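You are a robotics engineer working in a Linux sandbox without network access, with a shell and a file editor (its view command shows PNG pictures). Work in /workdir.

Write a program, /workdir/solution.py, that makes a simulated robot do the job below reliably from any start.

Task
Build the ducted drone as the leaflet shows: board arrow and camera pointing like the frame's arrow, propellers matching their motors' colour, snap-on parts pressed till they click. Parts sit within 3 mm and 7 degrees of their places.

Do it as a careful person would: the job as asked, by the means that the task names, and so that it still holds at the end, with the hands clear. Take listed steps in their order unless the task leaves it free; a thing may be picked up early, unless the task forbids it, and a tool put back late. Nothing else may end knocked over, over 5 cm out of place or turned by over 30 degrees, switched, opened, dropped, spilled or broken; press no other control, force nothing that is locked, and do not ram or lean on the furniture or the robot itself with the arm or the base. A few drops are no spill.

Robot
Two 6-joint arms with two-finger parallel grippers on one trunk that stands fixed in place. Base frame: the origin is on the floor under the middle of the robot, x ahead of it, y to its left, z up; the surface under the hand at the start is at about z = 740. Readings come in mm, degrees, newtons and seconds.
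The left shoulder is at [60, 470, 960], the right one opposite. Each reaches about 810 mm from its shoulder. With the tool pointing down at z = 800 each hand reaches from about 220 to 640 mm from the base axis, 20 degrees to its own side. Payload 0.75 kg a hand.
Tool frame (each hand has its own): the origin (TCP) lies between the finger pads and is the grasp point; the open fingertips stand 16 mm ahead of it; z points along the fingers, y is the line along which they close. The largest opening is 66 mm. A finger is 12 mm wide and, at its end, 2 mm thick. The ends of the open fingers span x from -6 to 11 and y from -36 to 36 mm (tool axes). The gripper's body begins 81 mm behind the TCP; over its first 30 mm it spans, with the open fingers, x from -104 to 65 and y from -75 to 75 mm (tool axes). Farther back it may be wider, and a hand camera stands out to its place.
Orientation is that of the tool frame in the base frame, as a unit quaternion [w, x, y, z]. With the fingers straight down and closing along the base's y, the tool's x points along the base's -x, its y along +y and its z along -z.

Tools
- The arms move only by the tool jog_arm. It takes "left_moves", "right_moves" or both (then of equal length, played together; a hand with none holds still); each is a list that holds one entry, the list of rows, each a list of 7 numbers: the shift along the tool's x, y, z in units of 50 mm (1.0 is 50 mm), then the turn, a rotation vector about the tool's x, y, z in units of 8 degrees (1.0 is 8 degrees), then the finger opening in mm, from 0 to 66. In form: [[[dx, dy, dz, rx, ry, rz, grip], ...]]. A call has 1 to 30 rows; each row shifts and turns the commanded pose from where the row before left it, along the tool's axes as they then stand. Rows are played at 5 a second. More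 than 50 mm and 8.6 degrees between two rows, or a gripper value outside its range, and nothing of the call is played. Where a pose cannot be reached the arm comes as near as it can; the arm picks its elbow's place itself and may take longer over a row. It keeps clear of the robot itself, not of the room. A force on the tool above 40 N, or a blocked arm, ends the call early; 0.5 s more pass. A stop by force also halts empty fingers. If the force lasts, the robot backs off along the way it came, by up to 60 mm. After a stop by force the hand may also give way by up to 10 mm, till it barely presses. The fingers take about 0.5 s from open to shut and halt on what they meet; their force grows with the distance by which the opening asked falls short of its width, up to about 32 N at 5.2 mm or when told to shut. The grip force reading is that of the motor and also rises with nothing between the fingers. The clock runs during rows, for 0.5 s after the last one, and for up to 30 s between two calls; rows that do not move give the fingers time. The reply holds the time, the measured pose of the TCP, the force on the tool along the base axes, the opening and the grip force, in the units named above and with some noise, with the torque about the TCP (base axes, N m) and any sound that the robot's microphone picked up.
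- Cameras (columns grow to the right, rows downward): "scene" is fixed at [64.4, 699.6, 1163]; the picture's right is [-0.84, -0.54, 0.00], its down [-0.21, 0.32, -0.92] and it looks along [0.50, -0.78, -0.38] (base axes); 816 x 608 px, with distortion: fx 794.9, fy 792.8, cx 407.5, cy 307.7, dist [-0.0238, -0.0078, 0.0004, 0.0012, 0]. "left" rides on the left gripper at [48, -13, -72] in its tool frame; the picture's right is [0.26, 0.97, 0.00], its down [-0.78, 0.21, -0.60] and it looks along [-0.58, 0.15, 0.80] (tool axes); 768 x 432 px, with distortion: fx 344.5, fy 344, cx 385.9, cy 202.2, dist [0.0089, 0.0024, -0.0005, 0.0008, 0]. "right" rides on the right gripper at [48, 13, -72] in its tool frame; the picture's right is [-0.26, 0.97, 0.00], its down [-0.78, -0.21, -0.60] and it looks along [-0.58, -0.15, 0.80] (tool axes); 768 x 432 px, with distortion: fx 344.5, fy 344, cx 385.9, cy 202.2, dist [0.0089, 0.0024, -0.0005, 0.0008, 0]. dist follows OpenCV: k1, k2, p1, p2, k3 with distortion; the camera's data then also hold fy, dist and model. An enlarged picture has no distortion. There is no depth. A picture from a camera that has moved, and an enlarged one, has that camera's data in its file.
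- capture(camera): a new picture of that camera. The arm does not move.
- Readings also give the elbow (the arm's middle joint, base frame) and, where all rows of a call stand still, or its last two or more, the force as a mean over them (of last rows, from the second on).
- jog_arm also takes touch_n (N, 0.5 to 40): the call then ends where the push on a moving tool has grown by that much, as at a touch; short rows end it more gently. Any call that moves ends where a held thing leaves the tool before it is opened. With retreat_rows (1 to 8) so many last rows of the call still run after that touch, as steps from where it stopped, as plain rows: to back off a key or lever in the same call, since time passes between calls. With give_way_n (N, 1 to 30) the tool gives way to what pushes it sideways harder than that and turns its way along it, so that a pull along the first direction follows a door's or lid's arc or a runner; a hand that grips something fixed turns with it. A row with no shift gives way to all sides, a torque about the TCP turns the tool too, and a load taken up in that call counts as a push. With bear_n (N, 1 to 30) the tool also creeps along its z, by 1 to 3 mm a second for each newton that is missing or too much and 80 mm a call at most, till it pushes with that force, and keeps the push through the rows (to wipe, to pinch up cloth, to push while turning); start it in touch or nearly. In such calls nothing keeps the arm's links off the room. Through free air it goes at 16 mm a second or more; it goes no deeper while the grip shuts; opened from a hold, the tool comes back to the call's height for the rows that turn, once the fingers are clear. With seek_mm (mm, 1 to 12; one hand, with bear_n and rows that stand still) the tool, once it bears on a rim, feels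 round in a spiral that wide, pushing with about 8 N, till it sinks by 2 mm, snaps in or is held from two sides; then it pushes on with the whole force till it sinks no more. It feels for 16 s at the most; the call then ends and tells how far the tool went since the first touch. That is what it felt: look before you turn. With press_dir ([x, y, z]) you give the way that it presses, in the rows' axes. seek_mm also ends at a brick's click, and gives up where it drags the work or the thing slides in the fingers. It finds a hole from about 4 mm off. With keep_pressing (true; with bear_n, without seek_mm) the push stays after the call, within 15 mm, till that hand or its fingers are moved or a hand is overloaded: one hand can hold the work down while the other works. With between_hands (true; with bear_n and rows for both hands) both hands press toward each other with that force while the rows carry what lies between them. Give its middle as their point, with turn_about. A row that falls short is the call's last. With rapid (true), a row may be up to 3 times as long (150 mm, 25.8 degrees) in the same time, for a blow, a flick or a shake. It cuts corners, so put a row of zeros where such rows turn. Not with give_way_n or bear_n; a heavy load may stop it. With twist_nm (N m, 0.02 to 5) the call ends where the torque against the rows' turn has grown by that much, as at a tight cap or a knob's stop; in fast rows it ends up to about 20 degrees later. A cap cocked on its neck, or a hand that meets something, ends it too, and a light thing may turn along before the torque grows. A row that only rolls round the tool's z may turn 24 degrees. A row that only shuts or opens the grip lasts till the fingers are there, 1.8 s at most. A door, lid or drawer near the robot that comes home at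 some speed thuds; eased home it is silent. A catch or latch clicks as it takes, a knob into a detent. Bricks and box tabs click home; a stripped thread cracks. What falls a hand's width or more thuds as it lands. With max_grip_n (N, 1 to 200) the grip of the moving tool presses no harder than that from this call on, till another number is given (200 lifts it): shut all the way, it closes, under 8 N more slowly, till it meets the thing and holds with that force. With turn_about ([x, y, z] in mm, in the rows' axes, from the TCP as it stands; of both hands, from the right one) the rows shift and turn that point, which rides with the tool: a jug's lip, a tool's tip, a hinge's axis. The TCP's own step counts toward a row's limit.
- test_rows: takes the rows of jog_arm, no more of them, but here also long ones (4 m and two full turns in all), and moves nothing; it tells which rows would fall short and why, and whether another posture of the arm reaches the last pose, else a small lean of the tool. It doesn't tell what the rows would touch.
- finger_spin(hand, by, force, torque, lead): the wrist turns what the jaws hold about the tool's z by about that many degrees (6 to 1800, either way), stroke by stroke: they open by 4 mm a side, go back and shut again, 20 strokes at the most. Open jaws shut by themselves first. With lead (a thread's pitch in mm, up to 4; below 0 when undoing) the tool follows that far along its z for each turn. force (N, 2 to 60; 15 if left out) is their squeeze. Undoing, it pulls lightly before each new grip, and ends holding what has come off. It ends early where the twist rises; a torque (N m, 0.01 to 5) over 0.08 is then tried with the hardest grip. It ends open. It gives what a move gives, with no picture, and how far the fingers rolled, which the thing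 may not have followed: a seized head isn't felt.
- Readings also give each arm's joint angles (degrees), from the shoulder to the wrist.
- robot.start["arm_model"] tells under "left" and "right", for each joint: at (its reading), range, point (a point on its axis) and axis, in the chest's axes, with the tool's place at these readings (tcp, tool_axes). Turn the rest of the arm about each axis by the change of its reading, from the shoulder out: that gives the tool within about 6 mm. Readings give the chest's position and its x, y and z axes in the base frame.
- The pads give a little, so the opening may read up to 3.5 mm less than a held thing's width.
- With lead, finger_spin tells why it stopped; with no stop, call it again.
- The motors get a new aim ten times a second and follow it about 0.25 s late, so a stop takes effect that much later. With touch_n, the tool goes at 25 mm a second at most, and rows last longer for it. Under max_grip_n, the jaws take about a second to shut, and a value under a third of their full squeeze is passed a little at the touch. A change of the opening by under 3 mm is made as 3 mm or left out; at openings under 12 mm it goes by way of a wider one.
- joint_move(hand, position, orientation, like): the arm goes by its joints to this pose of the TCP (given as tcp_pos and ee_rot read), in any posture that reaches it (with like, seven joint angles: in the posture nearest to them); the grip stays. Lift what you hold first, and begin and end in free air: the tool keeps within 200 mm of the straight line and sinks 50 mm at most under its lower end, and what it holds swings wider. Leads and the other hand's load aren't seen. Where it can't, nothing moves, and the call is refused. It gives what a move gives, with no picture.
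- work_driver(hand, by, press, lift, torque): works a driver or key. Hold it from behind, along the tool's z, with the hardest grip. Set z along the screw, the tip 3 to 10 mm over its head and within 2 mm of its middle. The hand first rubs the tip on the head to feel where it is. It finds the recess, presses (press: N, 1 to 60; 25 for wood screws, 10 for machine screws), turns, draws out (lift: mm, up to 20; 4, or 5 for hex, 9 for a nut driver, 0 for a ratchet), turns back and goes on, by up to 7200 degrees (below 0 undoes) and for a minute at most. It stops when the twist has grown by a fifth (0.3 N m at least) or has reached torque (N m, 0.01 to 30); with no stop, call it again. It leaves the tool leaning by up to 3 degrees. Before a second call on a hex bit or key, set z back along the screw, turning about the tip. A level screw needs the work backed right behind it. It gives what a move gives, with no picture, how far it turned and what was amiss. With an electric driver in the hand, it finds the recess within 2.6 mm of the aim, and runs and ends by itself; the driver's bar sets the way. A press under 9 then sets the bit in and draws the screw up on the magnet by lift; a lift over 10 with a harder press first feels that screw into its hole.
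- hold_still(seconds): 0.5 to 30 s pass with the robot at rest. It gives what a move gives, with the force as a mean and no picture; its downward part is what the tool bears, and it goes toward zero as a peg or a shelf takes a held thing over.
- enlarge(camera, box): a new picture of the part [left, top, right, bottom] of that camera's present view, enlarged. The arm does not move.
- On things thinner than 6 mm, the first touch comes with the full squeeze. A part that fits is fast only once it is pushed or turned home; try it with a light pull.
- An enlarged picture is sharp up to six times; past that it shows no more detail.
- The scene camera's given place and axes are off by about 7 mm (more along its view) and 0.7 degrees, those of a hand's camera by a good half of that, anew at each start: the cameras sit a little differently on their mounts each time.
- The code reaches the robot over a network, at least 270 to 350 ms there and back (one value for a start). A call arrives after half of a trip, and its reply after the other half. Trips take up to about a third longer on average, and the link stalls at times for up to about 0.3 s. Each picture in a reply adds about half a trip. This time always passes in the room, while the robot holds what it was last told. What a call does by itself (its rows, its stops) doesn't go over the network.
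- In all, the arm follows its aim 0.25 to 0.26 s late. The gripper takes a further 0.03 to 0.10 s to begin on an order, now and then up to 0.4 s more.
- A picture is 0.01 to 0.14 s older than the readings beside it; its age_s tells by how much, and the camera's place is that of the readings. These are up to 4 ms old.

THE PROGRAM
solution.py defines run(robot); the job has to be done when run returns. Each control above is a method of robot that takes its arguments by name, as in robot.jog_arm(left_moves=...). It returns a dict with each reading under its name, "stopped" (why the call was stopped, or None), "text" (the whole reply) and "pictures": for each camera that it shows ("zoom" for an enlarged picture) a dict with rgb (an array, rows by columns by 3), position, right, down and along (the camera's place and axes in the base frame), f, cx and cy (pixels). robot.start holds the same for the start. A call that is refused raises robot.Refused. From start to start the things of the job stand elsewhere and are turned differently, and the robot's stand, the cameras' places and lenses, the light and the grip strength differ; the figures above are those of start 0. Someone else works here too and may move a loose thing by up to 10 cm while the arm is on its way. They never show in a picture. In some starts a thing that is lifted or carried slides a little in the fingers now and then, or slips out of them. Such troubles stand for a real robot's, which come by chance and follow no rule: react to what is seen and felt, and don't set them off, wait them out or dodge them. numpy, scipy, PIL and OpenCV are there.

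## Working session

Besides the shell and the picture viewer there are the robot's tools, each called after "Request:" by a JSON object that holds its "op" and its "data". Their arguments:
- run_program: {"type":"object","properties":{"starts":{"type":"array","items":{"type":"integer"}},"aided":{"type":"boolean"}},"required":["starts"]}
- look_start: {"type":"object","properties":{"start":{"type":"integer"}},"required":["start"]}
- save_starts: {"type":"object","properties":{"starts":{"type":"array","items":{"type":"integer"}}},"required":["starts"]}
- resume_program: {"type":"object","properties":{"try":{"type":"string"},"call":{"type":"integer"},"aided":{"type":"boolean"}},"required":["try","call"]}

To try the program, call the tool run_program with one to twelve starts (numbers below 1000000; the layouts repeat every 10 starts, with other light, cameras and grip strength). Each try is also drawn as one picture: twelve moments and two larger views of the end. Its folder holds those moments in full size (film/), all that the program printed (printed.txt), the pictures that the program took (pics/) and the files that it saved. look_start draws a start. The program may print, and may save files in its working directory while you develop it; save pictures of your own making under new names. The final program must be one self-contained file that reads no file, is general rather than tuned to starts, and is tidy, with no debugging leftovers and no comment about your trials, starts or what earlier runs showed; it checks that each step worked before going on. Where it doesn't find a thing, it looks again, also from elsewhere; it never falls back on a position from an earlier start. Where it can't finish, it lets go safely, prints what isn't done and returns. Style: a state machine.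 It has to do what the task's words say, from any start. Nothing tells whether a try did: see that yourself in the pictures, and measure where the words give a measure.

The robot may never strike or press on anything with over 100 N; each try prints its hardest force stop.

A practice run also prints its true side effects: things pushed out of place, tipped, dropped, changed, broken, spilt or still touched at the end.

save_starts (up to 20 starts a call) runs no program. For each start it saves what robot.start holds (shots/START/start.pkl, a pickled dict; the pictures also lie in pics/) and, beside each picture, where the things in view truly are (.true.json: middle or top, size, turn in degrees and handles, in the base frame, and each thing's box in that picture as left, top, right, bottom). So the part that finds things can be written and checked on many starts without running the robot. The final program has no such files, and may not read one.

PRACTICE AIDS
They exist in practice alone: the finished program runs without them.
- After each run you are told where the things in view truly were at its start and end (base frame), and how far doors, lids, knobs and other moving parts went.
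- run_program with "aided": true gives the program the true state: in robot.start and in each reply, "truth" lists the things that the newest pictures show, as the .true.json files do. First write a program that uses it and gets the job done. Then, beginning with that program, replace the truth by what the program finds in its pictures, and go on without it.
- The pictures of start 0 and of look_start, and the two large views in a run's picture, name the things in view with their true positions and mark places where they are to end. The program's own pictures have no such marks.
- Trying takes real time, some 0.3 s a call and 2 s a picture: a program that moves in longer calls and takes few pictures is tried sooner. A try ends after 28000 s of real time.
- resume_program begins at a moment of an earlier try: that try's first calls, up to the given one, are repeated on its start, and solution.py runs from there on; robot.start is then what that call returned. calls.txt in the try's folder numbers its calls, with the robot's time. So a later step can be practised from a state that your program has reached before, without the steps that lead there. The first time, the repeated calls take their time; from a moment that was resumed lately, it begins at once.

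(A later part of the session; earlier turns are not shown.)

```bash
cd /workdir; cat src/g_parts.py src/h_hand.py src/i_bench.py src/j_plan.py
```

```text
# ---------------------------------------------------------------- the parts and how to hold them

FINGERTIPS = np.array([3.65, 0.0, 16.0])  # the middle of the fingers' ends in the tool's axes
TIP_HALF_WIDTH = 5.0
LEANS = (0, 8, 15, 22, 28, 33, 38, 42)  # degrees


class Grip:
    """The tool's pose in a part's axes, and the part's pose in the tool once the fingers have shut."""

    def __init__(self, tool, width, opening, cost, fitting=False, held=None):
        self.tool, self.width, self.opening, self.cost, self.fitting = tool, width, opening, cost, fitting
        self.held = inverse(tool) if held is None else held


def pinches(height, width, yaws, cost=0.0, fitting=False, leans=LEANS, room=12):
    """Grips across a part's middle with the fingers' lowest corner at a height, upright or leaning either way."""
    grips = []
    for yaw in yaws:
        for lean in sorted({sign * lean for lean in leans for sign in (-1, 1)}):
            side = 1 if lean >= 0 else -1
            corner = FINGERTIPS + (side * TIP_HALF_WIDTH, 0, 0)
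            place = pose((-side * TIP_HALF_WIDTH * max(0, 1 - abs(lean) / 35), 0, height),
                         turn(-SIDEWAYS * lean * DEG) @ DOWN)
            grips.append(Grip(level(0, 0, 0, yaw * DEG) @ place @ pose(-corner), width, width + room,
                              cost + (abs(lean) / 15) ** 2, fitting and lean == 0))
    return grips


def wall_grips():
    """Grips of a duct's wall. Leaning fingers tip the duct up about that wall as they shut."""
    grips = []
    for yaw in range(0, 360, 15):
        for side in (-1, 1):
            wall = level(0, 0, 0, yaw * DEG) @ pose((0, -side * 40.5, 19), DOWN)
            behind = pose(6 * UP - FINGERTIPS)
            for lean in LEANS[:6]:
                tool = wall @ pose(rotation=turn((-side * lean * DEG, 0, 0))) @ behind
                grips.append(Grip(tool, 1.6, 20, 2 + (lean / 12) ** 2, held=inverse(wall @ behind)))
    return grips


class Kind:
    """A sort of part. It looks the same every period degrees and shows its paint at about paint_height."""

    def __init__(self, name, shape, count, period, paint, paint_height, grips, feet=0.0):
        self.name, self.shape, self.count, self.period = name, shape, count, period * DEG
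        self.paint, self.paint_height, self.grips, self.feet = paint, paint_height, grips, feet
        self.cloud = shape.cloud(1.5)
        self.radius, self.top = norm(shape.points[:, :2]).max(), shape.points[:, 2].max()

    def standing(self, x, y, yaw):
        return level(x, y, TABLE + self.feet, yaw)


def propeller_kind(colour):
    over_blades = pinches(6.3, 12.9, range(0, 360, 15), cost=4, leans=LEANS[2:])
    deep = pinches(2.5, 12.9, (90, 270), fitting=True) + pinches(2.5, 12.9, (72, 108, 252, 288), cost=0.7)
    return Kind(colour + " propeller", propeller_shape(colour), 2, 180, colour, 5, deep + over_blades)


FRAME = Kind("frame", frame_shape(), 1, 360, "black", 5,
             pinches(4.8, 36.8, (0, 180)) + pinches(4.8, 36.8, (90, 270), cost=0.5), feet=3.0)
BOARD = Kind("flight board", board_shape(), 1, 360, "blue", 5, pinches(3.2, 16.2, (0, 180), fitting=True))
CANOPY = Kind("canopy", canopy_shape(), 1, 360, "yellow", 18, pinches(11, 43, (0, 180), fitting=True))
DUCT = Kind("duct", duct_shape(), 4, 90, "white", 24,
            pinches(1.3, 25.7, (0, 90, 180, 270), fitting=True, leans=(0,), room=10) + wall_grips())
PROPELLERS = {colour: propeller_kind(colour) for colour in ("orange", "green")}
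BATTERY = Kind("battery", battery_shape(), 1, 180, "black", 12, pinches(7.5, 17.9, (0, 180), fitting=True))
ANTENNA = Kind("antenna", antenna_shape(), 1, 0, "red", 39, pinches(32.5, 16, range(0, 360, 15), fitting=True))
KINDS = [FRAME, DUCT, BOARD, CANOPY, BATTERY, *PROPELLERS.values(), ANTENNA]


class Seat:
    """A place on the frame. Its part is free above engage mm, and is held with the tool turned by tool_yaw."""

    def __init__(self, kind, x, y, z, engage, tool_yaws=(180,)):
        self.kind, self.place, self.engage, self.tool_yaws = kind, pose((x, y, z)), engage, tool_yaws
        self.part, self.done, self.tries = None, False, 0


def leaflet():
    """The seats in the order of the leaflet's steps."""
    return [Seat(BOARD, 0, 0, 9.9, 6.5), Seat(CANOPY, 0, 0, 3.7, 19),
            *[Seat(DUCT, x, y, 3.6, 18) for (x, y), _ in MOTORS],
            *[Seat(PROPELLERS[colour], x, y, 20.9, 8, (90, 270)) for (x, y), colour in MOTORS],
            Seat(BATTERY, 0, 0, 27.6, 5), Seat(ANTENNA, -49, 0, 3.7, 9.7)]


class Part:
    """A part whose pose is believed relative to its holder: the table (None), a hand or the frame."""

    def __init__(self, kind, belief):
        self.kind, self.belief, self.holder, self.anchor = kind, belief, None, np.eye(4)

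    def attach(self, holder, anchor, covariance):
        self.holder, self.anchor = holder, anchor
        self.belief.reset(self, covariance)

    def stand(self, T, shift, angle):
        """Put the part upright on the table under a pose, with this much doubt about its place and turn."""
        self.attach(None, self.kind.standing(T[0, 3], T[1, 3], yaw_of(T)),
                    spread((shift, shift, 0.3), (0.15, 0.15, angle)))

    def local(self):
        return nudged(self.anchor, self.belief[self])

    def pose(self):
        return self.local() if self.holder is None else self.holder.pose() @ self.local()

    def place(self):
        return self.pose()[:3, 3]
# ---------------------------------------------------------------- the hands

FINGERS = {side: finger_shape(side) for side in (-1, 1)}
KNUCKLES = {side: knuckle_shape(side) for side in (-1, 1)}
FINGER_CLOUDS = {side: np.concatenate([FINGERS[side].cloud(3.5), KNUCKLES[side].cloud(9)]) for side in (-1, 1)}
GRIPPER_CLOUD = gripper_shape().cloud(9)
PLAY = spread(0.25, 0.08)  # what the joints' offsets leave unexplained of the tool's pose
PICTURE_NOISE = spread((0.04, 0.04, 0.12), 0.05)


def finger_cloud(opening):
    return np.concatenate([FINGER_CLOUDS[side] + side * opening / 2 * SIDEWAYS for side in (-1, 1)])


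class Hand(Arm):
    """An arm with its camera. It learns from its pictures where the tool truly is."""

    def __init__(self, robot, side, belief):
        super().__init__(robot, side)
        self.belief, self.gains = belief, np.ones(3)
        self.lens = View(robot.start["pictures"][side])
        self.mount, self.last_seen_from = inverse(self.read) @ self.lens.read, self.read
        belief.reset((self, "joints"), np.diag((np.array([0.8, 0.5, 0.5, 2, 2, 2]) * DEG) ** 2))
        belief.reset((self, "play"), PLAY)
        belief.reset((self, "mount"), spread(4, 0.4))

    def pose(self):
        return nudged(self.forward(self.joints + self.belief[self, "joints"]), self.belief[self, "play"])

    def camera_in_tool(self):
        return nudged(self.mount, self.belief[self, "mount"])

    def camera(self):
        return self.pose() @ self.camera_in_tool()

    def reading_for(self, T):
        """What the readings say when the tool truly stands at T."""
        return self.forward(self.solve(T) - self.belief[self, "joints"])

    def reaches(self, T, margin=0.0):
        return self.comfortable(self.solve(T) - self.belief[self, "joints"], margin)

    def fingers(self, shapes):
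        return [(shapes[side], pose(side * self.width / 2 * SIDEWAYS)) for side in (-1, 1)]

    def fingers_in_view(self):
        tool = inverse(self.camera_in_tool())
        return [(shape, tool @ T) for shape, T in self.fingers(FINGERS) + self.fingers(KNUCKLES)]

    def picture(self, points=None, border=6.0):
        """A picture of everything, or enlarged round some points with a border in mm."""
        size = np.array([self.lens.width, self.lens.height])
        low, high = np.zeros(2), size
        if points is not None:
            seen = carry(inverse(self.camera()), points)
            pixels = np.clip(self.lens.project(seen), 0, size)
            wanted = np.ptp(pixels, axis=0) + 2 * border * self.lens.f / max(seen[:, 2].mean(), 50)
            half = size / 2 * np.clip((wanted / size).max(), 0.22, 1)
            middle = np.clip((pixels.min(0) + pixels.max(0)) / 2, half, size - half)
            low, high = middle - half, middle + half
        picture = self.robot.enlarge(camera=self.side, box=np.r_[low, high].round().astype(int).tolist())
        view = View(picture["pictures"]["zoom"], self.gains)
        self.take_reading(view.read @ inverse(self.mount))
        moved = gap(self.read, self.last_seen_from)
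        keep = np.exp(-norm(moved[:3]) / 120 - norm(moved[3:]) / (45 * DEG) - 0.02)
        self.belief.loosen((self, "play"), PLAY * (1 - keep ** 2), keep)
        self.last_seen_from = self.read
        return view

    def calibrate(self):
        """Find the white balance, and where the camera sits from how it sees the open fingers."""
        view = self.picture()
        gains = balance(view.rgb)
        view.rgb *= np.float32(gains)
        self.gains = self.gains * gains
        guess, slope, before = self.belief.predict(lambda: inverse(self.camera_in_tool()))
        before = before + spread(0.2, 0.12)
        found = guess
        for reaches in ((40, 24), (16, 8), (4,)):
            knuckles = [(shape, found @ T) for shape, T in self.fingers(KNUCKLES)]
            fit = Fit(view, self.fingers(FINGERS), guess, before, knuckles, view.read[2, :3], reaches, found)
            found = fit.pose
        if fit.quality > 0.6:
            self.belief.absorb(slope, gap(found, guess), before, fit.covariance)
        return fit.quality > 0.6
# ---------------------------------------------------------------- finding and following the parts

CORNER, EXTENT, CELL = np.array([150.0, -650.0]), (360, 560), 2.0  # the top view of the bench, x by y
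SEEN = 0.42  # the least quality of a fit that counts as a sighting


def cell_places(height):
    x, y = np.meshgrid(*(CORNER[k] + CELL * np.arange(EXTENT[k]) for k in (0, 1)), indexing="ij")
    return np.stack([x, y, np.full(EXTENT, TABLE + height)], -1)


def paint_map(view, hidden):
    """The likeliest paint of each pixel."""
    colour = tint(view.rgb)
    colour[..., 2] -= np.median(colour[~hidden, 2])
    misfits = []
    for red, blue, red_spread, blue_spread, wall, top in TINTS[:PAINTS.index("gold")]:
        spreads = np.float32([red_spread, blue_spread, 0.35])
        misfit = (((colour - np.float32([red, blue, wall + top / 2])) / spreads) ** 2).sum(-1)
        misfits.append(misfit + np.log(spreads.prod()))
    return np.where(hidden, GROUND, np.argmin(misfits, 0))


def ring_response(brightness, clear, radius):
    """How much of a circle round each cell is lined by edges."""
    dx, dy = (cv2.Sobel(brightness, cv2.CV_32F, *order) / 8 * clear for order in ((0, 1), (1, 0)))
    strength = dx ** 2 + dy ** 2 + 0.015 ** 2
    half = int(radius / CELL) + 4
    x, y = np.mgrid[-half:half + 1, -half:half + 1] * CELL
    ring = np.exp(-((np.hypot(x, y) - radius) / 3) ** 2)
    ring, angle = ring / ring.sum(), 2 * np.arctan2(y, x)
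    return (cv2.filter2D((dx ** 2 - dy ** 2) / strength, -1, ring * np.cos(angle))
            + cv2.filter2D(2 * dx * dy / strength, -1, ring * np.sin(angle)))


def hints(view, camera, hidden, kinds):
    """Where the picture hints at parts of these kinds: (distance, kind, point in the camera's frame)."""
    paints, brightness, found = paint_map(view, hidden), tint(view.rgb)[..., 2], []
    for kind in kinds:
        points = carry(inverse(camera), cell_places(kind.paint_height))
        pixels = view.project(points)
        clear = view.contains(pixels) & (points[..., 2] > 60) & (sample(np.float32(hidden), pixels) == 0)
        if kind is DUCT:
            clear = cv2.erode(np.float32(clear), np.ones((3, 3)))
            response, least = ring_response(sample(brightness, pixels), clear, kind.radius - 1), 0.2
        else:
            painted = sample(np.float32(paints == PAINTS.index(kind.paint)), pixels) * clear
            response, least = cv2.GaussianBlur(painted, (0, 0), kind.radius * 0.42 / CELL), 0.14
        peaks = (response >= cv2.dilate(response, np.ones((13, 13)))) & (response > least)
        peaks &= norm(points) < 520
        strongest = np.argsort(-response[peaks])[:kind.count + 5]
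        found += [(norm(point), kind, point) for point in points[peaks][strongest]]
    return sorted(found, key=lambda hint: hint[0])


class Bench:
    """The hands and the parts that they have found."""

    def __init__(self, robot):
        self.belief, self.parts = Belief(), []
        self.left, self.right = (Hand(robot, side, self.belief) for side in ("left", "right"))

    def of_kind(self, kind):
        return [part for part in self.parts if part.kind is kind]

    def missing(self):
        return [kind for kind in KINDS if len(self.of_kind(kind)) < kind.count]

    def scenery(self, hand, subjects):
        """All that may hide the subjects from a hand's camera."""
        world = inverse(hand.camera())
        near = [part for part in self.parts
                if part not in subjects and norm(part.place() - subjects[0].place()) < 200]
        return hand.fingers_in_view() + [(part.kind.shape, world @ part.pose()) for part in near]

    def track(self, hand, view, part, span=0.0, turns=(np.zeros(3),), alone=False):
        """Fit a part and what it holds to a picture and learn from that. True if it was seen.

        With a span, it is first looked for that many mm round its place, in these turns about its holder's axes.
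        """
        def in_camera():
            return inverse(hand.camera()) @ part.pose()

        group = [part] + [other for other in self.parts if other.holder is part and not alone]
        members = [(other.kind.shape, np.eye(4) if other is part else other.local()) for other in group]
        others, up, anchor = self.scenery(hand, group), hand.camera()[2, :3], part.anchor
        anchors, guesses = [nudged(anchor, np.r_[0, 0, 0, swing]) for swing in turns], []
        for part.anchor in anchors:
            guesses.append(in_camera())
        depth = guesses[0][2, 3]
        starts = [(0, 0, guesses[0])] if not span else scan(view, members, guesses, others, up, span)[:3]
        best, quality = None, SEEN
        for _, number, start in starts if depth > 40 else []:
            part.anchor = anchors[number]
            guess, slope, before = self.belief.predict(in_camera)
            before = before + PICTURE_NOISE
            fit = Fit(view, members, guess, before, others, up, (int(np.clip(3 * view.f / depth, 8, 24)), 7, 4), start)
            step = gap(fit.pose, guess)
            if fit.quality > quality and fit.count >= 40 and step @ np.linalg.solve(before, step) < 40:
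                anchor, quality, best = part.anchor, fit.quality, (slope, step, before, fit.covariance)
        part.anchor = anchor
        if best:
            self.belief.absorb(*best)
        return best is not None

    def observe(self, hand, part, points=None, alone=False):
        """Take a picture of a part and track it; where that fails, allow for its having been pushed or slid."""
        points = part.kind.shape.points if points is None else points
        view = hand.picture(carry(part.pose(), points))
        if self.track(hand, view, part, alone=alone):
            return True
        if part.holder is hand:
            doubt, axis, span = spread((4, 0.5, 4), (3, 8, 4)), SIDEWAYS, 8
        else:
            doubt, axis, span = spread((8, 8, 0.3 if part.holder is None else 3), (0.3, 0.3, 8)), UP, 16
        self.belief.loosen(part, doubt)
        view = hand.picture(carry(part.pose(), points), border=span + 4)
        return self.track(hand, view, part, span, np.outer([0, -10, 10, -20, 20, -30, 30], axis) * DEG, alone)

    def discover(self, hand):
        """Look for the missing kinds in a hand's present view."""
        view = hand.picture()
        hidden = np.zeros(view.rgb.shape[:2], np.uint8)
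        for shape, T in hand.fingers_in_view():
            hull = cv2.convexHull(np.clip(view.project(carry(T, shape.points)), -3e4, 3e4).astype(np.int32))
            cv2.fillConvexPoly(hidden, hull, 1)
        hidden = cv2.dilate(hidden, np.ones((9, 9))) > 0
        for _, kind, point in hints(view, hand.camera(), hidden, self.missing()):
            if kind in self.missing():
                self.examine(hand, view, kind, point)

    def examine(self, hand, view, kind, point):
        """Try a part of this kind where a ray of the picture hints at one, and keep it if a closer look agrees."""
        camera = hand.camera()
        place = on_level(camera, point, TABLE + kind.paint_height)
        if any(norm((other.place() - place)[:2]) < 0.8 * kind.radius + 8 for other in self.of_kind(kind)):
            return
        part = Part(kind, self.belief)
        part.stand(pose(place), 0, 0)
        world, stride = inverse(camera), min(30 * DEG, 9 / kind.radius)
        yaws = np.linspace(0, kind.period, max(1, round(kind.period / stride)), endpoint=False)
        guesses = [world @ kind.standing(*place[:2], yaw) for yaw in yaws]
        results = scan(view, [(kind.shape, np.eye(4))], guesses, self.scenery(hand, [part]), world[:3, 2],
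                       6 + 0.3 * kind.radius)
        if not results or results[0][0] < 0.25:
            return
        part.stand(pose(on_level(camera, results[0][2][:3, 3], TABLE + kind.feet)), 8, stride / DEG)
        close = hand.picture(carry(part.pose(), kind.shape.points), border=14)
        if self.track(hand, close, part, 10, yaws[:, None] * UP):
            part.stand(part.pose(), 2, 2)
            self.parts.append(part)


def on_level(camera, point, z):
    """Where a camera's ray through a point of its own frame meets a height."""
    ray = camera[:3, :3] @ point
    return camera[:3, 3] + ray * (z - camera[2, 3]) / min(ray[2], -1e-6)
# ---------------------------------------------------------------- room, grips and places

ROBOT_FRONT = 205.0  # the robot's own stand ends here
CLUTTER = 22.0  # the gripper's bulk stays this far above the table, whatever may lie there
APPROACH = 42.0  # a grip is looked at, and approached, from this far back along the fingers
DRONE_RADIUS = 125.0


class Relief:
    """The heights of some things above the table in top view, widened by a margin."""

    def __init__(self, clouds, margin=4.0):
        self.heights = np.full(EXTENT, -50, np.float32)
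        for cloud in clouds:
            np.maximum.at(self.heights, self.cells(cloud), cloud[:, 2] - TABLE)
        width = 2 * round(margin / CELL) + 1
        self.heights = cv2.dilate(self.heights, cv2.getStructuringElement(cv2.MORPH_ELLIPSE, (width, width)))

    @staticmethod
    def cells(points):
        index = np.clip(((points[:, :2] - CORNER) / CELL).round().astype(int), 0, np.array(EXTENT) - 1)
        return index[:, 0], index[:, 1]

    def clearance(self, points, floor=-50.0):
        return float((points[:, 2] - TABLE - np.maximum(self.heights[self.cells(points)], floor)).min())


def clouds(parts):
    return [carry(part.pose(), part.kind.cloud) for part in parts]


def backed(T, distance):
    return T @ pose(-distance * UP)


class Room:
    """Answers whether a hand can work on one part among the others."""

    def __init__(self, bench, part):
        self.part = part
        self.others = Relief(clouds(other for other in bench.parts if part not in (other, other.holder)))

    def allows(self, hand, tool, grip, margin=1.0):
        """Whether the hand can come to this pose along its fingers, and lift from it."""
        if not all(hand.reaches(T, margin) for T in (tool, backed(tool, APPROACH), shifted(tool, 60 * UP))):
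            return False
        fingers = finger_cloud(grip.opening)
        bulk = carry(tool, GRIPPER_CLOUD)
        return (bulk[:, 0].min() > ROBOT_FRONT + 5 * margin and self.others.clearance(bulk, CLUTTER) > 3 + 3 * margin
                and all(self.others.clearance(carry(backed(tool, back), fingers)) > 2 + 2 * margin for back in (0, 20)))

    def grips(self, hand, fitting=False):
        """The grips that are open to a hand where the part lies, the best first."""
        place, ranked = self.part.pose(), []
        for grip in self.part.kind.grips:
            tool = place @ grip.tool
            if (grip.fitting or not fitting) and hand.reaches(tool, 1):
                ranked.append((grip.cost + (hand.attitude(tool)[0] / (100 * DEG)) ** 2, grip))
        for _, grip in sorted(ranked, key=lambda entry: entry[0]):
            if self.allows(hand, place @ grip.tool, grip):
                yield grip


def free_spots(parts, radius, keep_out=()):
    """Points of the table in front of the robot where a disc touches none of the parts and no (middle, radius)."""
    x, y = np.mgrid[290:561:10, -520:101:10].reshape(2, -1)
    spots = np.c_[x, y].astype(float)
    for middle, size in [(part.place(), part.kind.radius) for part in parts] + list(keep_out):
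        spots = spots[norm(spots - middle[:2]) > size + radius]
    return spots
```

```bash
cd /workdir; cat src/k_job.py; cat dev/x_log.py; cat dev/build.py dev/lib.py
```

```text
# ---------------------------------------------------------------- moving with care

class Trouble(Exception):
    """A step did not go as planned."""


def travel(bench, hand, goal, clearance=10.0, rest=3):
    """Go up, over everything that lies in between and down to a pose."""
    load = [part for part in bench.parts if part.holder is hand]
    relief = Relief(clouds(part for part in bench.parts if part not in load and part.holder not in load), 12)
    body = np.concatenate([GRIPPER_CLOUD, finger_cloud(hand.opening),
                           *(carry(part.local(), part.kind.cloud[::4]) for part in load)])
    start, end = hand.pose(), goal
    route = [start] + hand.route(start, end, 15)
    needed = np.array([T[2, 3] + clearance - relief.clearance(carry(T, body), 0) for T in route])
    height = max(needed.max(), min(start[2, 3], end[2, 3]))
    corners = [shifted(T, UP * max(0, height - T[2, 3])) for T in (start, end)]
    commands = [shifted(hand.reading_for(T), DROOP * UP) for T in corners]
    if not hand.command_known:
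        hand.step(np.r_[0, 0, corners[0][2, 3] - start[2, 3] + DROOP, 0, 0, 0])
        hand.anchor(commands[0])
    speed = 22 if load else 35
    poses = hand.route(hand.command, commands[0], 15) + hand.route(*commands, speed)
    poses += poses[-1:] + hand.route(commands[1], shifted(hand.reading_for(end), SAG * UP), 15)
    stop = hand.play(poses, rest)
    if stop:
        raise Trouble(f"the {hand.side} arm was stopped on its way: {stop}")


def settle(hand, goal, sideways=0.8, above=1.0, below=1.0, angle=0.8, tries=8):
    """Bring the tool to a pose by its readings. True if it got there."""
    for attempt in range(tries + 1):
        miss = gap(goal, hand.pose())
        if norm(miss[:2]) < sideways and -above < miss[2] < below and norm(miss[3:]) < angle * DEG:
            return True
        if attempt == tries or hand.command[2, 3] < hand.read[2, 3] - 6:
            return False
        stop = hand.step(miss, 10, rest=1)
        if stop:
            raise Trouble(f"the {hand.side} arm was stopped: {stop}")


def viewpoint(hand, point, distance, roll=0.0):
    """A pose from which a hand sees a point between its fingertips, or None."""
    eye = hand.mount[:3, 3]
    sight = eye + distance * unit(FINGERTIPS - eye)
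    for lean in (0, 12, 24, 36):
        T = hand.posed(point, roll, turn(UP * hand.bearing(point)) @ SIDEWAYS * -lean * DEG) @ pose(-sight)
        if hand.reaches(T, 2) and carry(T, GRIPPER_CLOUD)[:, 0].min() > ROBOT_FRONT + 10:
            return T
    return None


# ---------------------------------------------------------------- the job

HANDOVER = np.array([320.0, 0.0])  # both hands reach this point with upright fingers
SITE = np.array([410.0, -175.0])  # the right hand reaches all of a drone that stands about here


class Errand:
    """One part to be taken by a hand and put on a seat, or on the table at a pose."""

    def __init__(self, hand, part, grip, seat=None, spot=None):
        self.hand, self.part, self.grip, self.seat, self.spot = hand, part, grip, seat, spot


class Job:
    """The state machine. Each state is a method that does one thing, checks it and returns the next state."""

    def __init__(self, robot):
        self.bench = Bench(robot)
        self.left, self.right = self.bench.left, self.bench.right
        self.seats, self.site, self.errand, self.active = leaflet(), None, None, None
        self.troubles = 0

    def run(self):
        state = self.calibrate
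        while state:
            try:
                state = state()
            except Trouble as trouble:
                print("Trouble:", trouble)
                self.troubles += 1
                state = None

    @property
    def frame(self):
        return self.bench.of_kind(FRAME)[0]

    def park(self, hand):
        travel(self.bench, hand, hand.posed(np.array([330, hand.shoulder[1] * 0.85, TABLE + 170])), rest=0)

    def use(self, hand):
        """Only one hand at a time is over the work."""
        if self.active not in (None, hand):
            self.park(self.active)
        self.active = hand
        return hand

    # -- finding the parts

    def calibrate(self):
        for hand in (self.left, self.right):
            hand.anchor(hand.posed(np.array([330, hand.shoulder[1] * 0.85, TABLE + 200])))
            hand.grip(OPEN)
            if not hand.calibrate():
                raise Trouble("the fingers were not recognised")
        return self.survey

    def survey(self):
        targets = [(470, y, 0) for y in (-400, -260, -120, 60, 200)] + [(630, y, 0) for y in (200, 60, -260, -400)]
        targets += [(350, y, 0) for y in (-400, -260, -120, 60, 200)]
        for x, y, roll in targets:
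            if not self.bench.missing():
                break
            hand = self.left if y > 0 else self.right
            T = viewpoint(hand, np.array([x, y, TABLE]), 270, roll * DEG)
            if T is not None:
                travel(self.bench, self.use(hand), T)
                self.bench.discover(hand)
        if self.bench.missing():
            raise Trouble("not found: " + ", ".join(kind.name for kind in self.bench.missing()))
        return self.choose

    # -- choosing the next errand

    def loose(self):
        return [part for part in self.bench.parts if part.holder is None and part.kind is not FRAME]

    def in_the_way(self, site):
        """The loose parts that lie on the ground of the finished drone."""
        discs = carry(site, [(0, 0, 0)] + [(x, y, 0) for (x, y), _ in MOTORS])
        return [part for part in self.loose()
                if norm((discs - part.place())[:, :2]).min() < DUCT.radius + part.kind.radius + 12]

    def choose_site(self):
        def cost(site):
            return 60 * len(self.in_the_way(site)) + norm(site[:2, 3] - SITE)

        spots = SITE + np.mgrid[-40:81:10, -80:41:10].reshape(2, -1).T
        spots = spots[(self.right.distance(spots) < 478) & (norm(spots - HANDOVER) > 190)]
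        return min((FRAME.standing(*spot, self.right.bearing(spot) + np.pi) for spot in spots), key=cost)

    def choose(self):
        if self.site is None:
            self.site = self.choose_site()
        frame = self.frame
        miss = gap(self.site, frame.pose())
        placed = self.right.distance(frame.place()) < 490 and norm(miss[:2]) < 25 and abs(miss[5]) < 25 * DEG
        if placed:
            self.site = frame.pose()
        blocking = self.in_the_way(self.site)
        seat = next((seat for seat in self.seats if not seat.done), None)
        if blocking:
            self.errand = self.relay(blocking)
        elif not placed:
            self.errand = self.moving_frame()
        elif seat:
            parts = [part for part in self.loose() if part.kind is seat.kind]
            self.errand = self.fitting(parts, seat) or self.relay(parts)
        else:
            return self.finish
        if self.errand is None:
            raise Trouble("no grip was found")
        return self.approach

    def fitting_grip(self, room, place, seat=None):
        """A grip with which the right hand can take a part from a place and put it on a seat."""
        ranked = []
        for grip in room.part.kind.grips:
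            yaw = yaw_of(grip.tool @ pose(rotation=DOWN)) + np.pi
            suits = seat is None or any(abs(wrap(yaw - wanted * DEG, room.part.kind.period or 1e-6)) < 0.01
                                        for wanted in seat.tool_yaws)
            if grip.fitting and suits and room.allows(self.right, place @ grip.tool, grip):
                ranked.append((abs(self.right.attitude(place @ grip.tool)[0]), grip))
        return min(ranked, key=lambda entry: entry[0])[1] if ranked else None

    def fitting(self, parts, seat):
        for part in sorted(parts, key=lambda part: norm(part.place()[:2] - HANDOVER)):
            grip = self.fitting_grip(Room(self.bench, part), part.pose(), seat)
            if grip:
                return Errand(self.right, part, grip, seat=seat)
        return None

    def relay(self, parts):
        """An errand that brings one of these parts to a free spot from which it can be fitted."""
        options = [(hand, part) for part in parts for hand in (self.left, self.right)]
        for hand, part in sorted(options, key=lambda option: option[0].distance(option[1].place())):
            kind, room = part.kind, Room(self.bench, part)
            keep_out = [(self.site[:3, 3], DRONE_RADIUS - 10)] + ([(HANDOVER, 45)] if hand is self.right else [])
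            spots = free_spots([other for other in self.bench.parts if other is not part], kind.radius + 18, keep_out)
            spots = spots[(self.right.distance(spots) < 555) & (self.right.distance(spots) > 300)]
            aim = HANDOVER if hand is self.left else part.place()[:2]
            spots = spots[np.argsort(norm(spots - aim))][:40]
            seat = next(seat for seat in self.seats if seat.kind is kind)
            for grip in itertools.islice(room.grips(hand), 4):
                for spot in spots:
                    for swing in (0, 30, -30, 60, -60, 90, -90):
                        yaw = yaw_of(part.pose()) + hand.bearing(spot) - hand.bearing(part.place()) + swing * DEG
                        place = kind.standing(*spot, yaw)
                        if room.allows(hand, place @ inverse(grip.held), grip, 1.5) and self.fitting_grip(room, place, seat):
                            return Errand(hand, part, grip, spot=place)
        return None

    def moving_frame(self):
        room = Room(self.bench, self.frame)
        for grip in room.grips(self.right):
            if room.allows(self.right, self.site @ grip.tool, grip):
                return Errand(self.right, self.frame, grip, spot=self.site)
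        return None

    # -- taking a part

    def approach(self):
        hand, part, grip = self.use(self.errand.hand), self.errand.part, self.errand.grip
        hand.opening = OPEN
        travel(self.bench, hand, backed(part.pose() @ grip.tool, APPROACH))
        self.bench.belief.loosen(part, spread((2, 2, 0), (0, 0, 2)))
        if not self.bench.observe(hand, part):
            self.bench.parts.remove(part)
            return self.survey
        return self.grasp if Room(self.bench, part).allows(hand, part.pose() @ grip.tool, grip, 0) else self.choose

    def grasp(self):
        hand, part, grip = self.errand.hand, self.errand.part, self.errand.grip
        hand.opening = grip.opening
        settle(hand, backed(part.pose() @ grip.tool, 24), 1.5, 3, 3, 1.5)
        if not self.bench.observe(hand, part):
            return self.approach
        goal = part.pose() @ grip.tool
        settle(hand, backed(goal, 8), 1, 2, 2)
        settle(hand, goal, 1, 0.8, 1.5, 1.5, tries=4)
        hand.grip(0)
        if not grip.width - 4.5 < hand.width < grip.width + 2:
            raise Trouble(f"the {part.kind.name} was missed")
        part.attach(hand, grip.held, spread((1.2, 0.3, 1.2), (2, 3, 3)))
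        return self.carry

    def look_at_load(self):
        hand, part = self.errand.hand, self.errand.part
        self.bench.belief.loosen(part, spread((0.4, 0.05, 0.4), (0.3, 1, 0.3)))
        if not self.bench.observe(hand, part):
            raise Trouble(f"the {part.kind.name} is not in the hand")

    def target(self, height=0.0):
        """The tool's pose that holds the part this far above where it is to go."""
        errand = self.errand
        place = errand.spot
        if errand.seat:
            seat = self.frame.pose() @ errand.seat.place
            held = yaw_of(inverse(errand.part.local()) @ pose(rotation=DOWN)) + np.pi
            period = errand.part.kind.period
            swing = wrap(errand.seat.tool_yaws[0] * DEG - held)
            place = seat @ level(0, 0, 0, swing - wrap(swing, period) if period else swing)
        return shifted(place @ inverse(errand.part.local()), height * UP)

    def carry(self):
        errand = self.errand
        travel(self.bench, errand.hand, self.target(errand.seat.engage + 20 if errand.seat else 18))
        self.look_at_load()
        return self.align if errand.seat else self.set_down

    # -- putting it down

    def set_down(self):
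        hand, part = self.errand.hand, self.errand.part
        settle(hand, self.target(5), 2, 2, 2, 1)
        settle(hand, self.target(-0.3), 3, 0.8, 3, 2, tries=3)
        self.let_go(None)
        self.bench.observe(hand, part)
        return self.choose

    def let_go(self, holder):
        hand, part = self.errand.hand, self.errand.part
        place = part.pose()
        hand.grip(self.errand.grip.opening)
        if holder is None:
            part.stand(place, 1.5, 3)
        else:
            part.attach(holder, inverse(holder.pose()) @ place, spread((0.5, 0.5, 1.5), (1.5, 1.5, 2)))
        hand.step(np.r_[-APPROACH * hand.pose()[:3, 2] + (DROOP - SAG) * UP, 0, 0, 0], 12)
        hand.grip(OPEN)

    def look_at_frame(self):
        self.bench.belief.loosen(self.frame, spread((0.3, 0.3, 0), (0, 0, 0.2)))
        if not self.bench.observe(self.right, self.frame):
            raise Trouble("the frame is not where it was")

    def align(self):
        hand, seat = self.right, self.errand.seat
        self.look_at_frame()
        settle(hand, self.target(seat.engage + 8), 1, 2, 2)
        self.look_at_load()
        self.look_at_frame()
        settle(hand, self.target(seat.engage + 3), 0.5, 1.5, 2, 0.6)
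        return self.press

    def press(self):
        hand, seat = self.right, self.errand.seat
        for _ in range(30):
            miss = gap(self.target(), hand.pose())
            print("   press", miss[:3].round(2), (miss[3:] / DEG).round(1), "lag", gap(hand.command, hand.read)[:3].round(1),
                  hand.reply.get("right_mean force"), hand.width, [l for l in hand.reply["text"].split("\n") if "sound" in l or "click" in l or "hear" in l])
            if hand.command[2, 3] - hand.read[2, 3] < -22:
                break
            if hand.step(np.r_[0.7 * miss[:2], -2.0, 0.5 * miss[3:]], rest=2):
                print(hand.reply["text"])
                break
        hand.step(np.r_[0, 0, hand.read[2, 3] + SAG - hand.command[2, 3], 0, 0, 0])
        self.let_go(self.frame)
        return self.check

    def check(self):
        seat, part = self.errand.seat, self.errand.part
        self.bench.belief.loosen(self.frame, spread((1.5, 1.5, 0), (0, 0, 1)))
        self.bench.observe(self.right, self.frame, alone=True)
        self.bench.observe(self.right, part)
        print("   seated", part.kind.name, part.local()[:3, 3].round(2), (turn_vector(part.local()[:3, :3]) / DEG).round(1))
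        seat.part, seat.done = part, True
        return self.choose

    def finish(self):
        self.park(self.right)
        return None


def run(robot):
    Job(robot).run()
# ---- development logging (not part of the final program)
import pickle, time, traceback, sys, os
np.set_printoptions(precision=2, suppress=True, linewidth=200)
_U=np.array([1,1,1,DEG,DEG,DEG]); _LOG=dict(n=0,calls=0,items=[],truth={},fits=[],moves=[])
_Fit=Fit
class Fit(_Fit):
    def __init__(s,view,members,guess,covariance,others,up,*a,**k):
        _Fit.__init__(s,view,members,guess,covariance,others,up,*a,**k);s.guess=guess;s.args=(members,covariance,others,up);_LOG['fits'].append(s)
def _draw(view,fit,label):
    im=np.clip(view.rgb,0,255).astype(np.uint8)[...,::-1].copy()
    if fit is not None and hasattr(fit,'outline'):
        for p,h in zip(fit.outline.pixels,fit.hits): cv2.circle(im,(int(p[0]*8),int(p[1]*8)),6,(0,255,0) if h>.35 else (255,0,255),-1,cv2.LINE_AA,3)
    cv2.putText(im,label,(4,18),0,.6,(0,255,255),2,cv2.LINE_AA);return im
_NAMES={id(k.shape):k.name for k in KINDS}
for _s in (-1,1): _NAMES[id(FINGERS[_s])]=('finger',_s);_NAMES[id(KNUCKLES[_s])]=('knuckle',_s)
_track=Bench.track
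def _t(s,hand,view,part,span=0.0,*a,**k):
    _LOG['fits']=[];ok=_track(s,hand,view,part,span,*a,**k);fs=_LOG['fits'];_LOG['n']+=1;n=_LOG['n']
    f=max(fs,key=lambda f:f.quality,default=None);where='hand' if part.holder is hand else 'table' if part.holder is None else 'on'
    lab=f"{n} c{_LOG['calls']} {hand.side[0]} {part.kind.name} {where} {'ok' if ok else 'FAIL'} "+'/'.join(f'{g.quality:.2f}' for g in fs)
    if f is not None:
        st=gap(f.pose,f.guess);R=hand.camera()[:3,:3];C=R@f.covariance[:3,:3]@R.T
        print(f"  [{lab}] n={f.count} span={span} step",R@st[:3],R@st[3:]/DEG,'sd',np.sqrt(np.diag(C)),f"m={st@np.linalg.solve(f.args[1],st):.0f}",*(('held',gap(part.local(),_JOB.errand.grip.held)/_U) if where=='hand' else ()))
        _LOG['items'].append(dict(n=n,call=view.call,gains=hand.gains,kind=part.kind.name,where=where,ok=ok,pose=f.pose,guess=f.guess,cov=f.args[1],up=f.args[3],q=f.quality,count=f.count,side=hand.side,
            members=[(_NAMES.get(id(a)),T) for a,T in f.args[0]],others=[(_NAMES.get(id(a)),T) for a,T in f.args[2]]))
    else: print(f"  [{lab}]")
    cv2.imwrite(f'v{n:03d}.jpg',_draw(view,f,lab),[cv2.IMWRITE_JPEG_QUALITY,88]);return ok
Bench.track=_t
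_pic=Hand.picture
def _p(s,*a,**k):
    v=_pic(s,*a,**k);v.call=_LOG['calls'];return v
Hand.picture=_p
_scan=scan
def scan(view,members,guesses,others,up,span):
    r=_scan(view,members,guesses,others,up,span)
    if _LOG.get('ex'): print('   scan',_NAMES.get(id(members[0][0])),view.project(guesses[0][:3,3]).round(),[round(float(x[0]),2) for x in r[:2]]);_LOG['ex']=False
    return r
_ex=Bench.examine
def _e(s,*a):
    _LOG['ex']=True;_ex(s,*a);_LOG['ex']=False
Bench.examine=_e
_settle=settle
def settle(hand,goal,*a,**k):
    c=_LOG['calls'];m0=gap(goal,hand.pose());r=_settle(hand,goal,*a,**k);m=gap(goal,hand.pose())/_U
    print(f"   settle {r} in {_LOG['calls']-c} from",m0[:3],'left',m,'lag',gap(hand.command,hand.read)[:3]);return r
class _R:
    def __init__(s,r): s.r=r;s.start=r.start;s.Refused=r.Refused
    def __getattr__(s,n):
        def f(**k):
            o=getattr(s.r,n)(**k);_LOG['calls']+=1
            for t in o.get('truth',[]) or []: _LOG['truth'][t['name'],tuple(t['centre'])]=t
            if n!='enlarge':
                ex=[l for l in o['text'].split('\n') if not l.startswith(('t:','left_','right_','chest','right joints','left joints'))]
                if ex or o['stopped']: print(f"  !c{_LOG['calls']}",o['stopped'],ex)
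                _LOG['moves'].append((_LOG['calls'],n,k,{a:b for a,b in o.items() if a not in('pictures','truth','text')}))
            return o
        return f
def _wrap(name):
    g=getattr(Job,name)
    def f(s):
        e=s.errand;x=''
        if name=='approach':
            t=e.part.pose()@e.grip.tool;r,l=e.hand.attitude(t)
            x=f"{e.hand.side} {e.part.kind.name} at {e.part.place()[:2]} roll {r/DEG:.0f} lean {norm(l)/DEG:.0f} cost {e.grip.cost:.1f} q {(e.hand.solve(t)/DEG).round()} -> {'seat' if e.seat else e.spot[:2,3]}"
        if name=='choose' and not _LOG.get('shown'):
            _LOG['shown']=1;print([(p.kind.name[:6],*p.place()[:2].round().tolist(),round(yaw_of(p.pose())/DEG+90)) for p in s.bench.parts])
        print(f"{name.upper()} c{_LOG['calls']} t={s.right.reply['t']} cpu={time.process_time():.0f} {x}");return g(s)
    f.__name__=name;setattr(Job,name,f)
for _n in 'calibrate survey choose approach grasp carry set_down align press check finish recover inspect hunt'.split():
    if hasattr(Job,_n): _wrap(_n)
def run(robot):
    global _JOB
    so=sys.stdout;sys.stdout=open('log.txt','w',buffering=1)
    try:
        _JOB=Job(_R(robot));_JOB.run()
    except Exception: traceback.print_exc(file=sys.stdout)
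    for h in (_JOB.left,_JOB.right): print(h.side,_JOB.bench.belief[h,'joints']/DEG)
    sys.stdout.close();sys.stdout=so
    pickle.dump(dict(items=_LOG['items'],moves=_LOG['moves']),open('log.pkl','wb'))
    L=open('log.txt').read().split('\n');print('\n'.join(l[:160] for l in L if 'rouble' in l or 'Error' in l or 'ot done' in l))
# build.py [dev-script ...]: writes solution.py from src (and appends dev scripts)
import sys,glob,os
up=os.environ.get('UPTO','z')
s='\n\n'.join(open(f).read().strip('\n')+'\n' for f in sorted(glob.glob('/workdir/src/*.py')) if os.path.basename(f)[0]<=up)
for f in sys.argv[1:]: s+='\n\n'+open(f).read()
compile(s,'solution.py','exec')
open('/workdir/solution.py','w').write(s);print(len(s.splitlines()),'lines')
import glob,pickle,sys,os,json
def load(upto='z'):
    return ''.join(open(f).read() for f in sorted(glob.glob('/workdir/src/*.py')) if os.path.basename(f)[0]<=upto)
exec(compile(load(os.environ.get('UPTO','z')),'src','exec'))
np.set_printoptions(precision=2,suppress=True,linewidth=200)
from PIL import Image
def draw(view,fits=(),outlines=(),label='',scale=1):
    im=np.clip(view.rgb,0,255).astype(np.uint8)
    if scale!=1: im=cv2.resize(im,None,fx=scale,fy=scale,interpolation=cv2.INTER_CUBIC)
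    def dots(px,hits):
        for p,h in zip(px,hits):
            q=(p+.5)*scale-.5
            cv2.circle(im,(int(round(q[0]*8)),int(round(q[1]*8))),6,(0,255,0) if h>.35 else (255,0,255),-1,cv2.LINE_AA,3)
    for f in fits:
        if hasattr(f,'outline'): dots(f.outline.pixels,f.hits)
    for o in outlines: dots(o.pixels,np.ones(len(o.pixels)))
    cv2.putText(im,label,(4,16),0,.55,(255,255,0),1,cv2.LINE_AA)
    return im
def montage(ims,path,cols=2,w=None):
    if w: ims=[cv2.resize(i,(w,int(i.shape[0]*w/i.shape[1])),interpolation=cv2.INTER_AREA) for i in ims]
    h=max(i.shape[0] for i in ims);w=max(i.shape[1] for i in ims);rows=(len(ims)+cols-1)//cols
    W=np.zeros((h*rows,w*cols,3),np.uint8)
    for i,im in enumerate(ims): W[i//cols*h:i//cols*h+im.shape[0],i%cols*w:i%cols*w+im.shape[1]]=im
    Image.fromarray(W).save(path)
def crop(im,px,m=25,scale=1):
    lo=np.maximum(px.min(0)*scale-m,0).astype(int);hi=(px.max(0)*scale+m).astype(int)
    return im[lo[1]:hi[1],lo[0]:hi[0]]
```

```bash
cd /workdir; grep -v "scan \|FAIL" runs/008_start1/log.txt | tail -40 | cut -c1-260; ls runs/008_start0 runs/008_start0/film; cat > dev/m.py <<'E'
# m.py out.png cols width files...
import sys,cv2,numpy as np
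out,cols,w=sys.argv[1],int(sys.argv[2]),int(sys.argv[3])
ims=[cv2.imread(f) for f in sys.argv[4:]]
ims=[cv2.resize(i,(w,int(i.shape[0]*w/i.shape[1])),interpolation=cv2.INTER_AREA) for i in ims]
h=max(i.shape[0] for i in ims);rows=(len(ims)+cols-1)//cols
W=np.zeros((h*rows,w*cols,3),np.uint8)
for k,i in enumerate(ims): W[k//cols*h:k//cols*h+i.shape[0],k%cols*w:k%cols*w+w]=i
cv2.imwrite(out,W)
E
python3 dev/m.py /tmp/a.png 2 700 runs/008_start0/v03[5-9].jpg $(ls runs/008_start1/v*.jpg | tail -1)
```

```text
  [2 c10 r flight board table ok 0.68/0.51/0.52] n=988 span=10 step [ 3.96 -1.4  -4.46] [0.46 0.4  2.87] sd [0.17 0.08 0.33] m=19
  [5 c13 r canopy table ok 0.51/0.50/0.27] n=952 span=10 step [ 3.75  0.12 -1.86] [-0.16  0.31 -3.55] sd [0.35 0.07 0.3 ] m=11
  [6 c14 r duct table ok 0.55/0.46/0.45] n=1250 span=10 step [-0.57 -0.57  1.93] [ 0.13 -0.42  3.09] sd [0.33 0.16 0.29] m=15
  [14 c24 r frame table ok 0.44/0.53/0.50] n=1953 span=10 step [ 2.88  2.96 -1.82] [-0.43  0.09  1.83] sd [0.39 0.37 0.4 ] m=8
  [26 c38 r battery table ok 0.42/0.42/0.43] n=359 span=10 step [0.3  0.04 0.  ] [ -0.04  -0.11 -21.32] sd [0.43 0.48 0.66] m=2
  [28 c40 r duct table ok 0.62/0.53/0.52] n=1262 span=10 step [-0.14  0.51  2.55] [-0.15 -0.44 -1.66] sd [0.23 0.32 0.26] m=16
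  [31 c43 r orange propeller table ok 0.65/0.51/0.66] n=182 span=10 step [ 7.21  8.85 -1.46] [ -0.44   0.18 -15.97] sd [0.62 0.76 0.48] m=15
  [32 c47 l duct table ok 0.74/0.57/0.57] n=1725 span=10 step [-2.95  1.64  7.69] [-2.2   2.17  1.49] sd [0.11 0.06 0.24] m=8
  [33 c48 l green propeller table ok 0.73/0.71/0.14] n=373 span=10 step [ 6.03  3.71 -4.99] [-0.77  0.72  3.11] sd [0.38 0.26 0.38] m=21
  [37 c54 l green propeller table ok 0.65/0.14/0.06] n=412 span=10 step [ 0.07 -0.43 -2.49] [0.16 0.07 3.94] sd [0.12 0.06 0.4 ] m=19
  [38 c55 l orange propeller table ok 0.75/0.75/0.02] n=416 span=10 step [-0.1   0.72 -1.42] [-0.11  0.04 -9.04] sd [0.12 0.07 0.28] m=8
  [39 c56 l antenna table ok 0.54] n=271 span=10 step [ 3.96  1.36 -1.35] [ 0.33  0.12 -9.41] sd [1.11 0.11 0.66] m=5
[('duct', 450.0, -259.0, 100), ('flight', 469.0, -440.0, -64), ('canopy', 586.0, -394.0, 71), ('duct', 593.0, -267.0, 93), ('frame', 564.0, -69.0, -85), ('batter', 513.0, -364.0, 200), ('duct', 559.0, 92.0, 114), ('orange', 649.0, 175.0, 74), ('duct', 439.0, 8
CHOOSE c56 t=51.5 cpu=15 
APPROACH c56 t=51.5 cpu=15 right duct at [ 449.69 -259.09] roll 18 lean 0 cost 0.0 q [28. 37. 96.  0. 47. 18.] -> [ 420. -360.]
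  [41 c60 r duct table ok 0.80/0.59/0.58] n=1316 span=16 step [4.77 0.91 1.68] [-0.22 -0.08  1.31] sd [0.07 0.05 0.13] m=6
GRASP c60 t=72.3 cpu=15 
   settle True in 4 from [  8.17   4.   -16.06] left [ 0.06 -0.65  1.44 -0.11  0.09 -0.26] lag [2.75 2.16 6.7 ]
  [42 c65 r duct table ok 0.82] n=1367 span=0.0 step [ 0.31 -0.09 -0.2 ] [-0.24 -0.02 -0.04] sd [0.04 0.03 0.07] m=4
   settle True in 2 from [  0.32  -0.86 -14.57] left [-0.16 -0.36 -0.02 -0.09  0.21  0.16] lag [2.69 1.25 3.81]
   settle True in 1 from [-0.14 -0.41 -8.02] left [ 0.81  0.32 -0.4   0.07 -0.23  0.16] lag [3.45 1.54 3.39]
CARRY c69 t=85.9 cpu=15 
  [43 c71 r duct hand ok 0.70] n=1134 span=0.0 step [ 0.41  0.33 -0.68] [-0.04 -0.71  0.03] sd [0.04 0.04 0.07] m=1 held [-0.4   0.23  0.64  0.02 -0.7  -0.04]
SET_DOWN c71 t=89.4 cpu=15 
   settle True in 2 from [  2.01  -0.51 -12.02] left [ 1.37  0.84  1.21 -0.05 -0.21 -0.01] lag [2.97 0.51 2.66]
   settle True in 2 from [ 1.37  0.84 -4.09] left [ 0.6   0.61 -0.49  0.29  0.02  0.21] lag [5.72 2.09 1.3 ]
  [44 c79 r duct table ok 0.75] n=1593 span=0.0 step [ 0.26 -0.75  1.07] [-0.17  0.01  0.01] sd [0.05 0.03 0.09] m=6
CHOOSE c79 t=103.1 cpu=15 
APPROACH c79 t=103.1 cpu=15 right frame at [564.24 -68.79] roll 34 lean 22 cost 2.2 q [ 43.  64.  42. -16.  57.  45.] -> [ 410. -175.]
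  [45 c81 r frame table ok 0.48] n=1786 span=0.0 step [ 4.18  1.38 -1.06] [-0.03  0.08  0.07] sd [0.19 0.07 0.21] m=5
GRASP c81 t=107.8 cpu=16 
   settle True in 1 from [ 16.47   5.25 -10.8 ] left [-0.45 -0.14 -0.51 -0.02  0.17  0.24] lag [ 4.96  3.07 10.35]
  [46 c83 r frame table ok 0.50] n=1098 span=0.0 step [ 0.13 -0.09 -0.47] [ 0.02 -0.02 -0.02] sd [0.14 0.07 0.17] m=3
   settle True in 6 from [  5.94   0.28 -15.5 ] left [-0.33 -0.42  0.75  0.07 -0.25 -0.12] lag [ 6.6   6.54 28.88]
   settle True in 3 from [ 2.65 -0.16 -6.67] left [ 0.3   0.25  0.03 -0.01  0.08  0.21] lag [ 4.51  1.92 10.2 ]
CARRY c93 t=124.9 cpu=16 
  !c94 stopped in row 1 (right hand): the held thing left the tool; the commanded pose is now the measured one ['stopped in row 1 (right hand): the held thing left the tool; the commanded pose is now the measured one']
Trouble: the right arm was stopped on its way: stopped in row 1 (right hand): the held thing left the tool; the commanded pose is now the measured one
left [-1.62  1.12 -0.79  4.04 -0.16 -1.27]
right [ 0.07  0.32  0.12 -0.26 -1.13 -0.07]
runs/008_start0:
calls.txt
film
film.png
log.pkl
log.txt
pics
printed.txt
solution.py
v001.jpg
v002.jpg
v003.jpg
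v004.jpg
v005.jpg
v006.jpg
v007.jpg
v008.jpg
v009.jpg
v010.jpg
v011.jpg
v012.jpg
v013.jpg
v014.jpg
v015.jpg
v016.jpg
v017.jpg
v018.jpg
v019.jpg
v020.jpg
v021.jpg
v022.jpg
v023.jpg
v024.jpg
v025.jpg
v026.jpg
v027.jpg
v028.jpg
v029.jpg
v030.jpg
v031.jpg
v032.jpg
v033.jpg
v034.jpg
v035.jpg
v036.jpg
v037.jpg
v038.jpg
v039.jpg

runs/008_start0/film:
00_0s.png
01_11s.png
02_17s.png
03_27s.png
04_41s.png
05_54s.png
06_59s.png
07_71s.png
08_82s.png
09_95s.png
10_101s.png
11_113s.png
```

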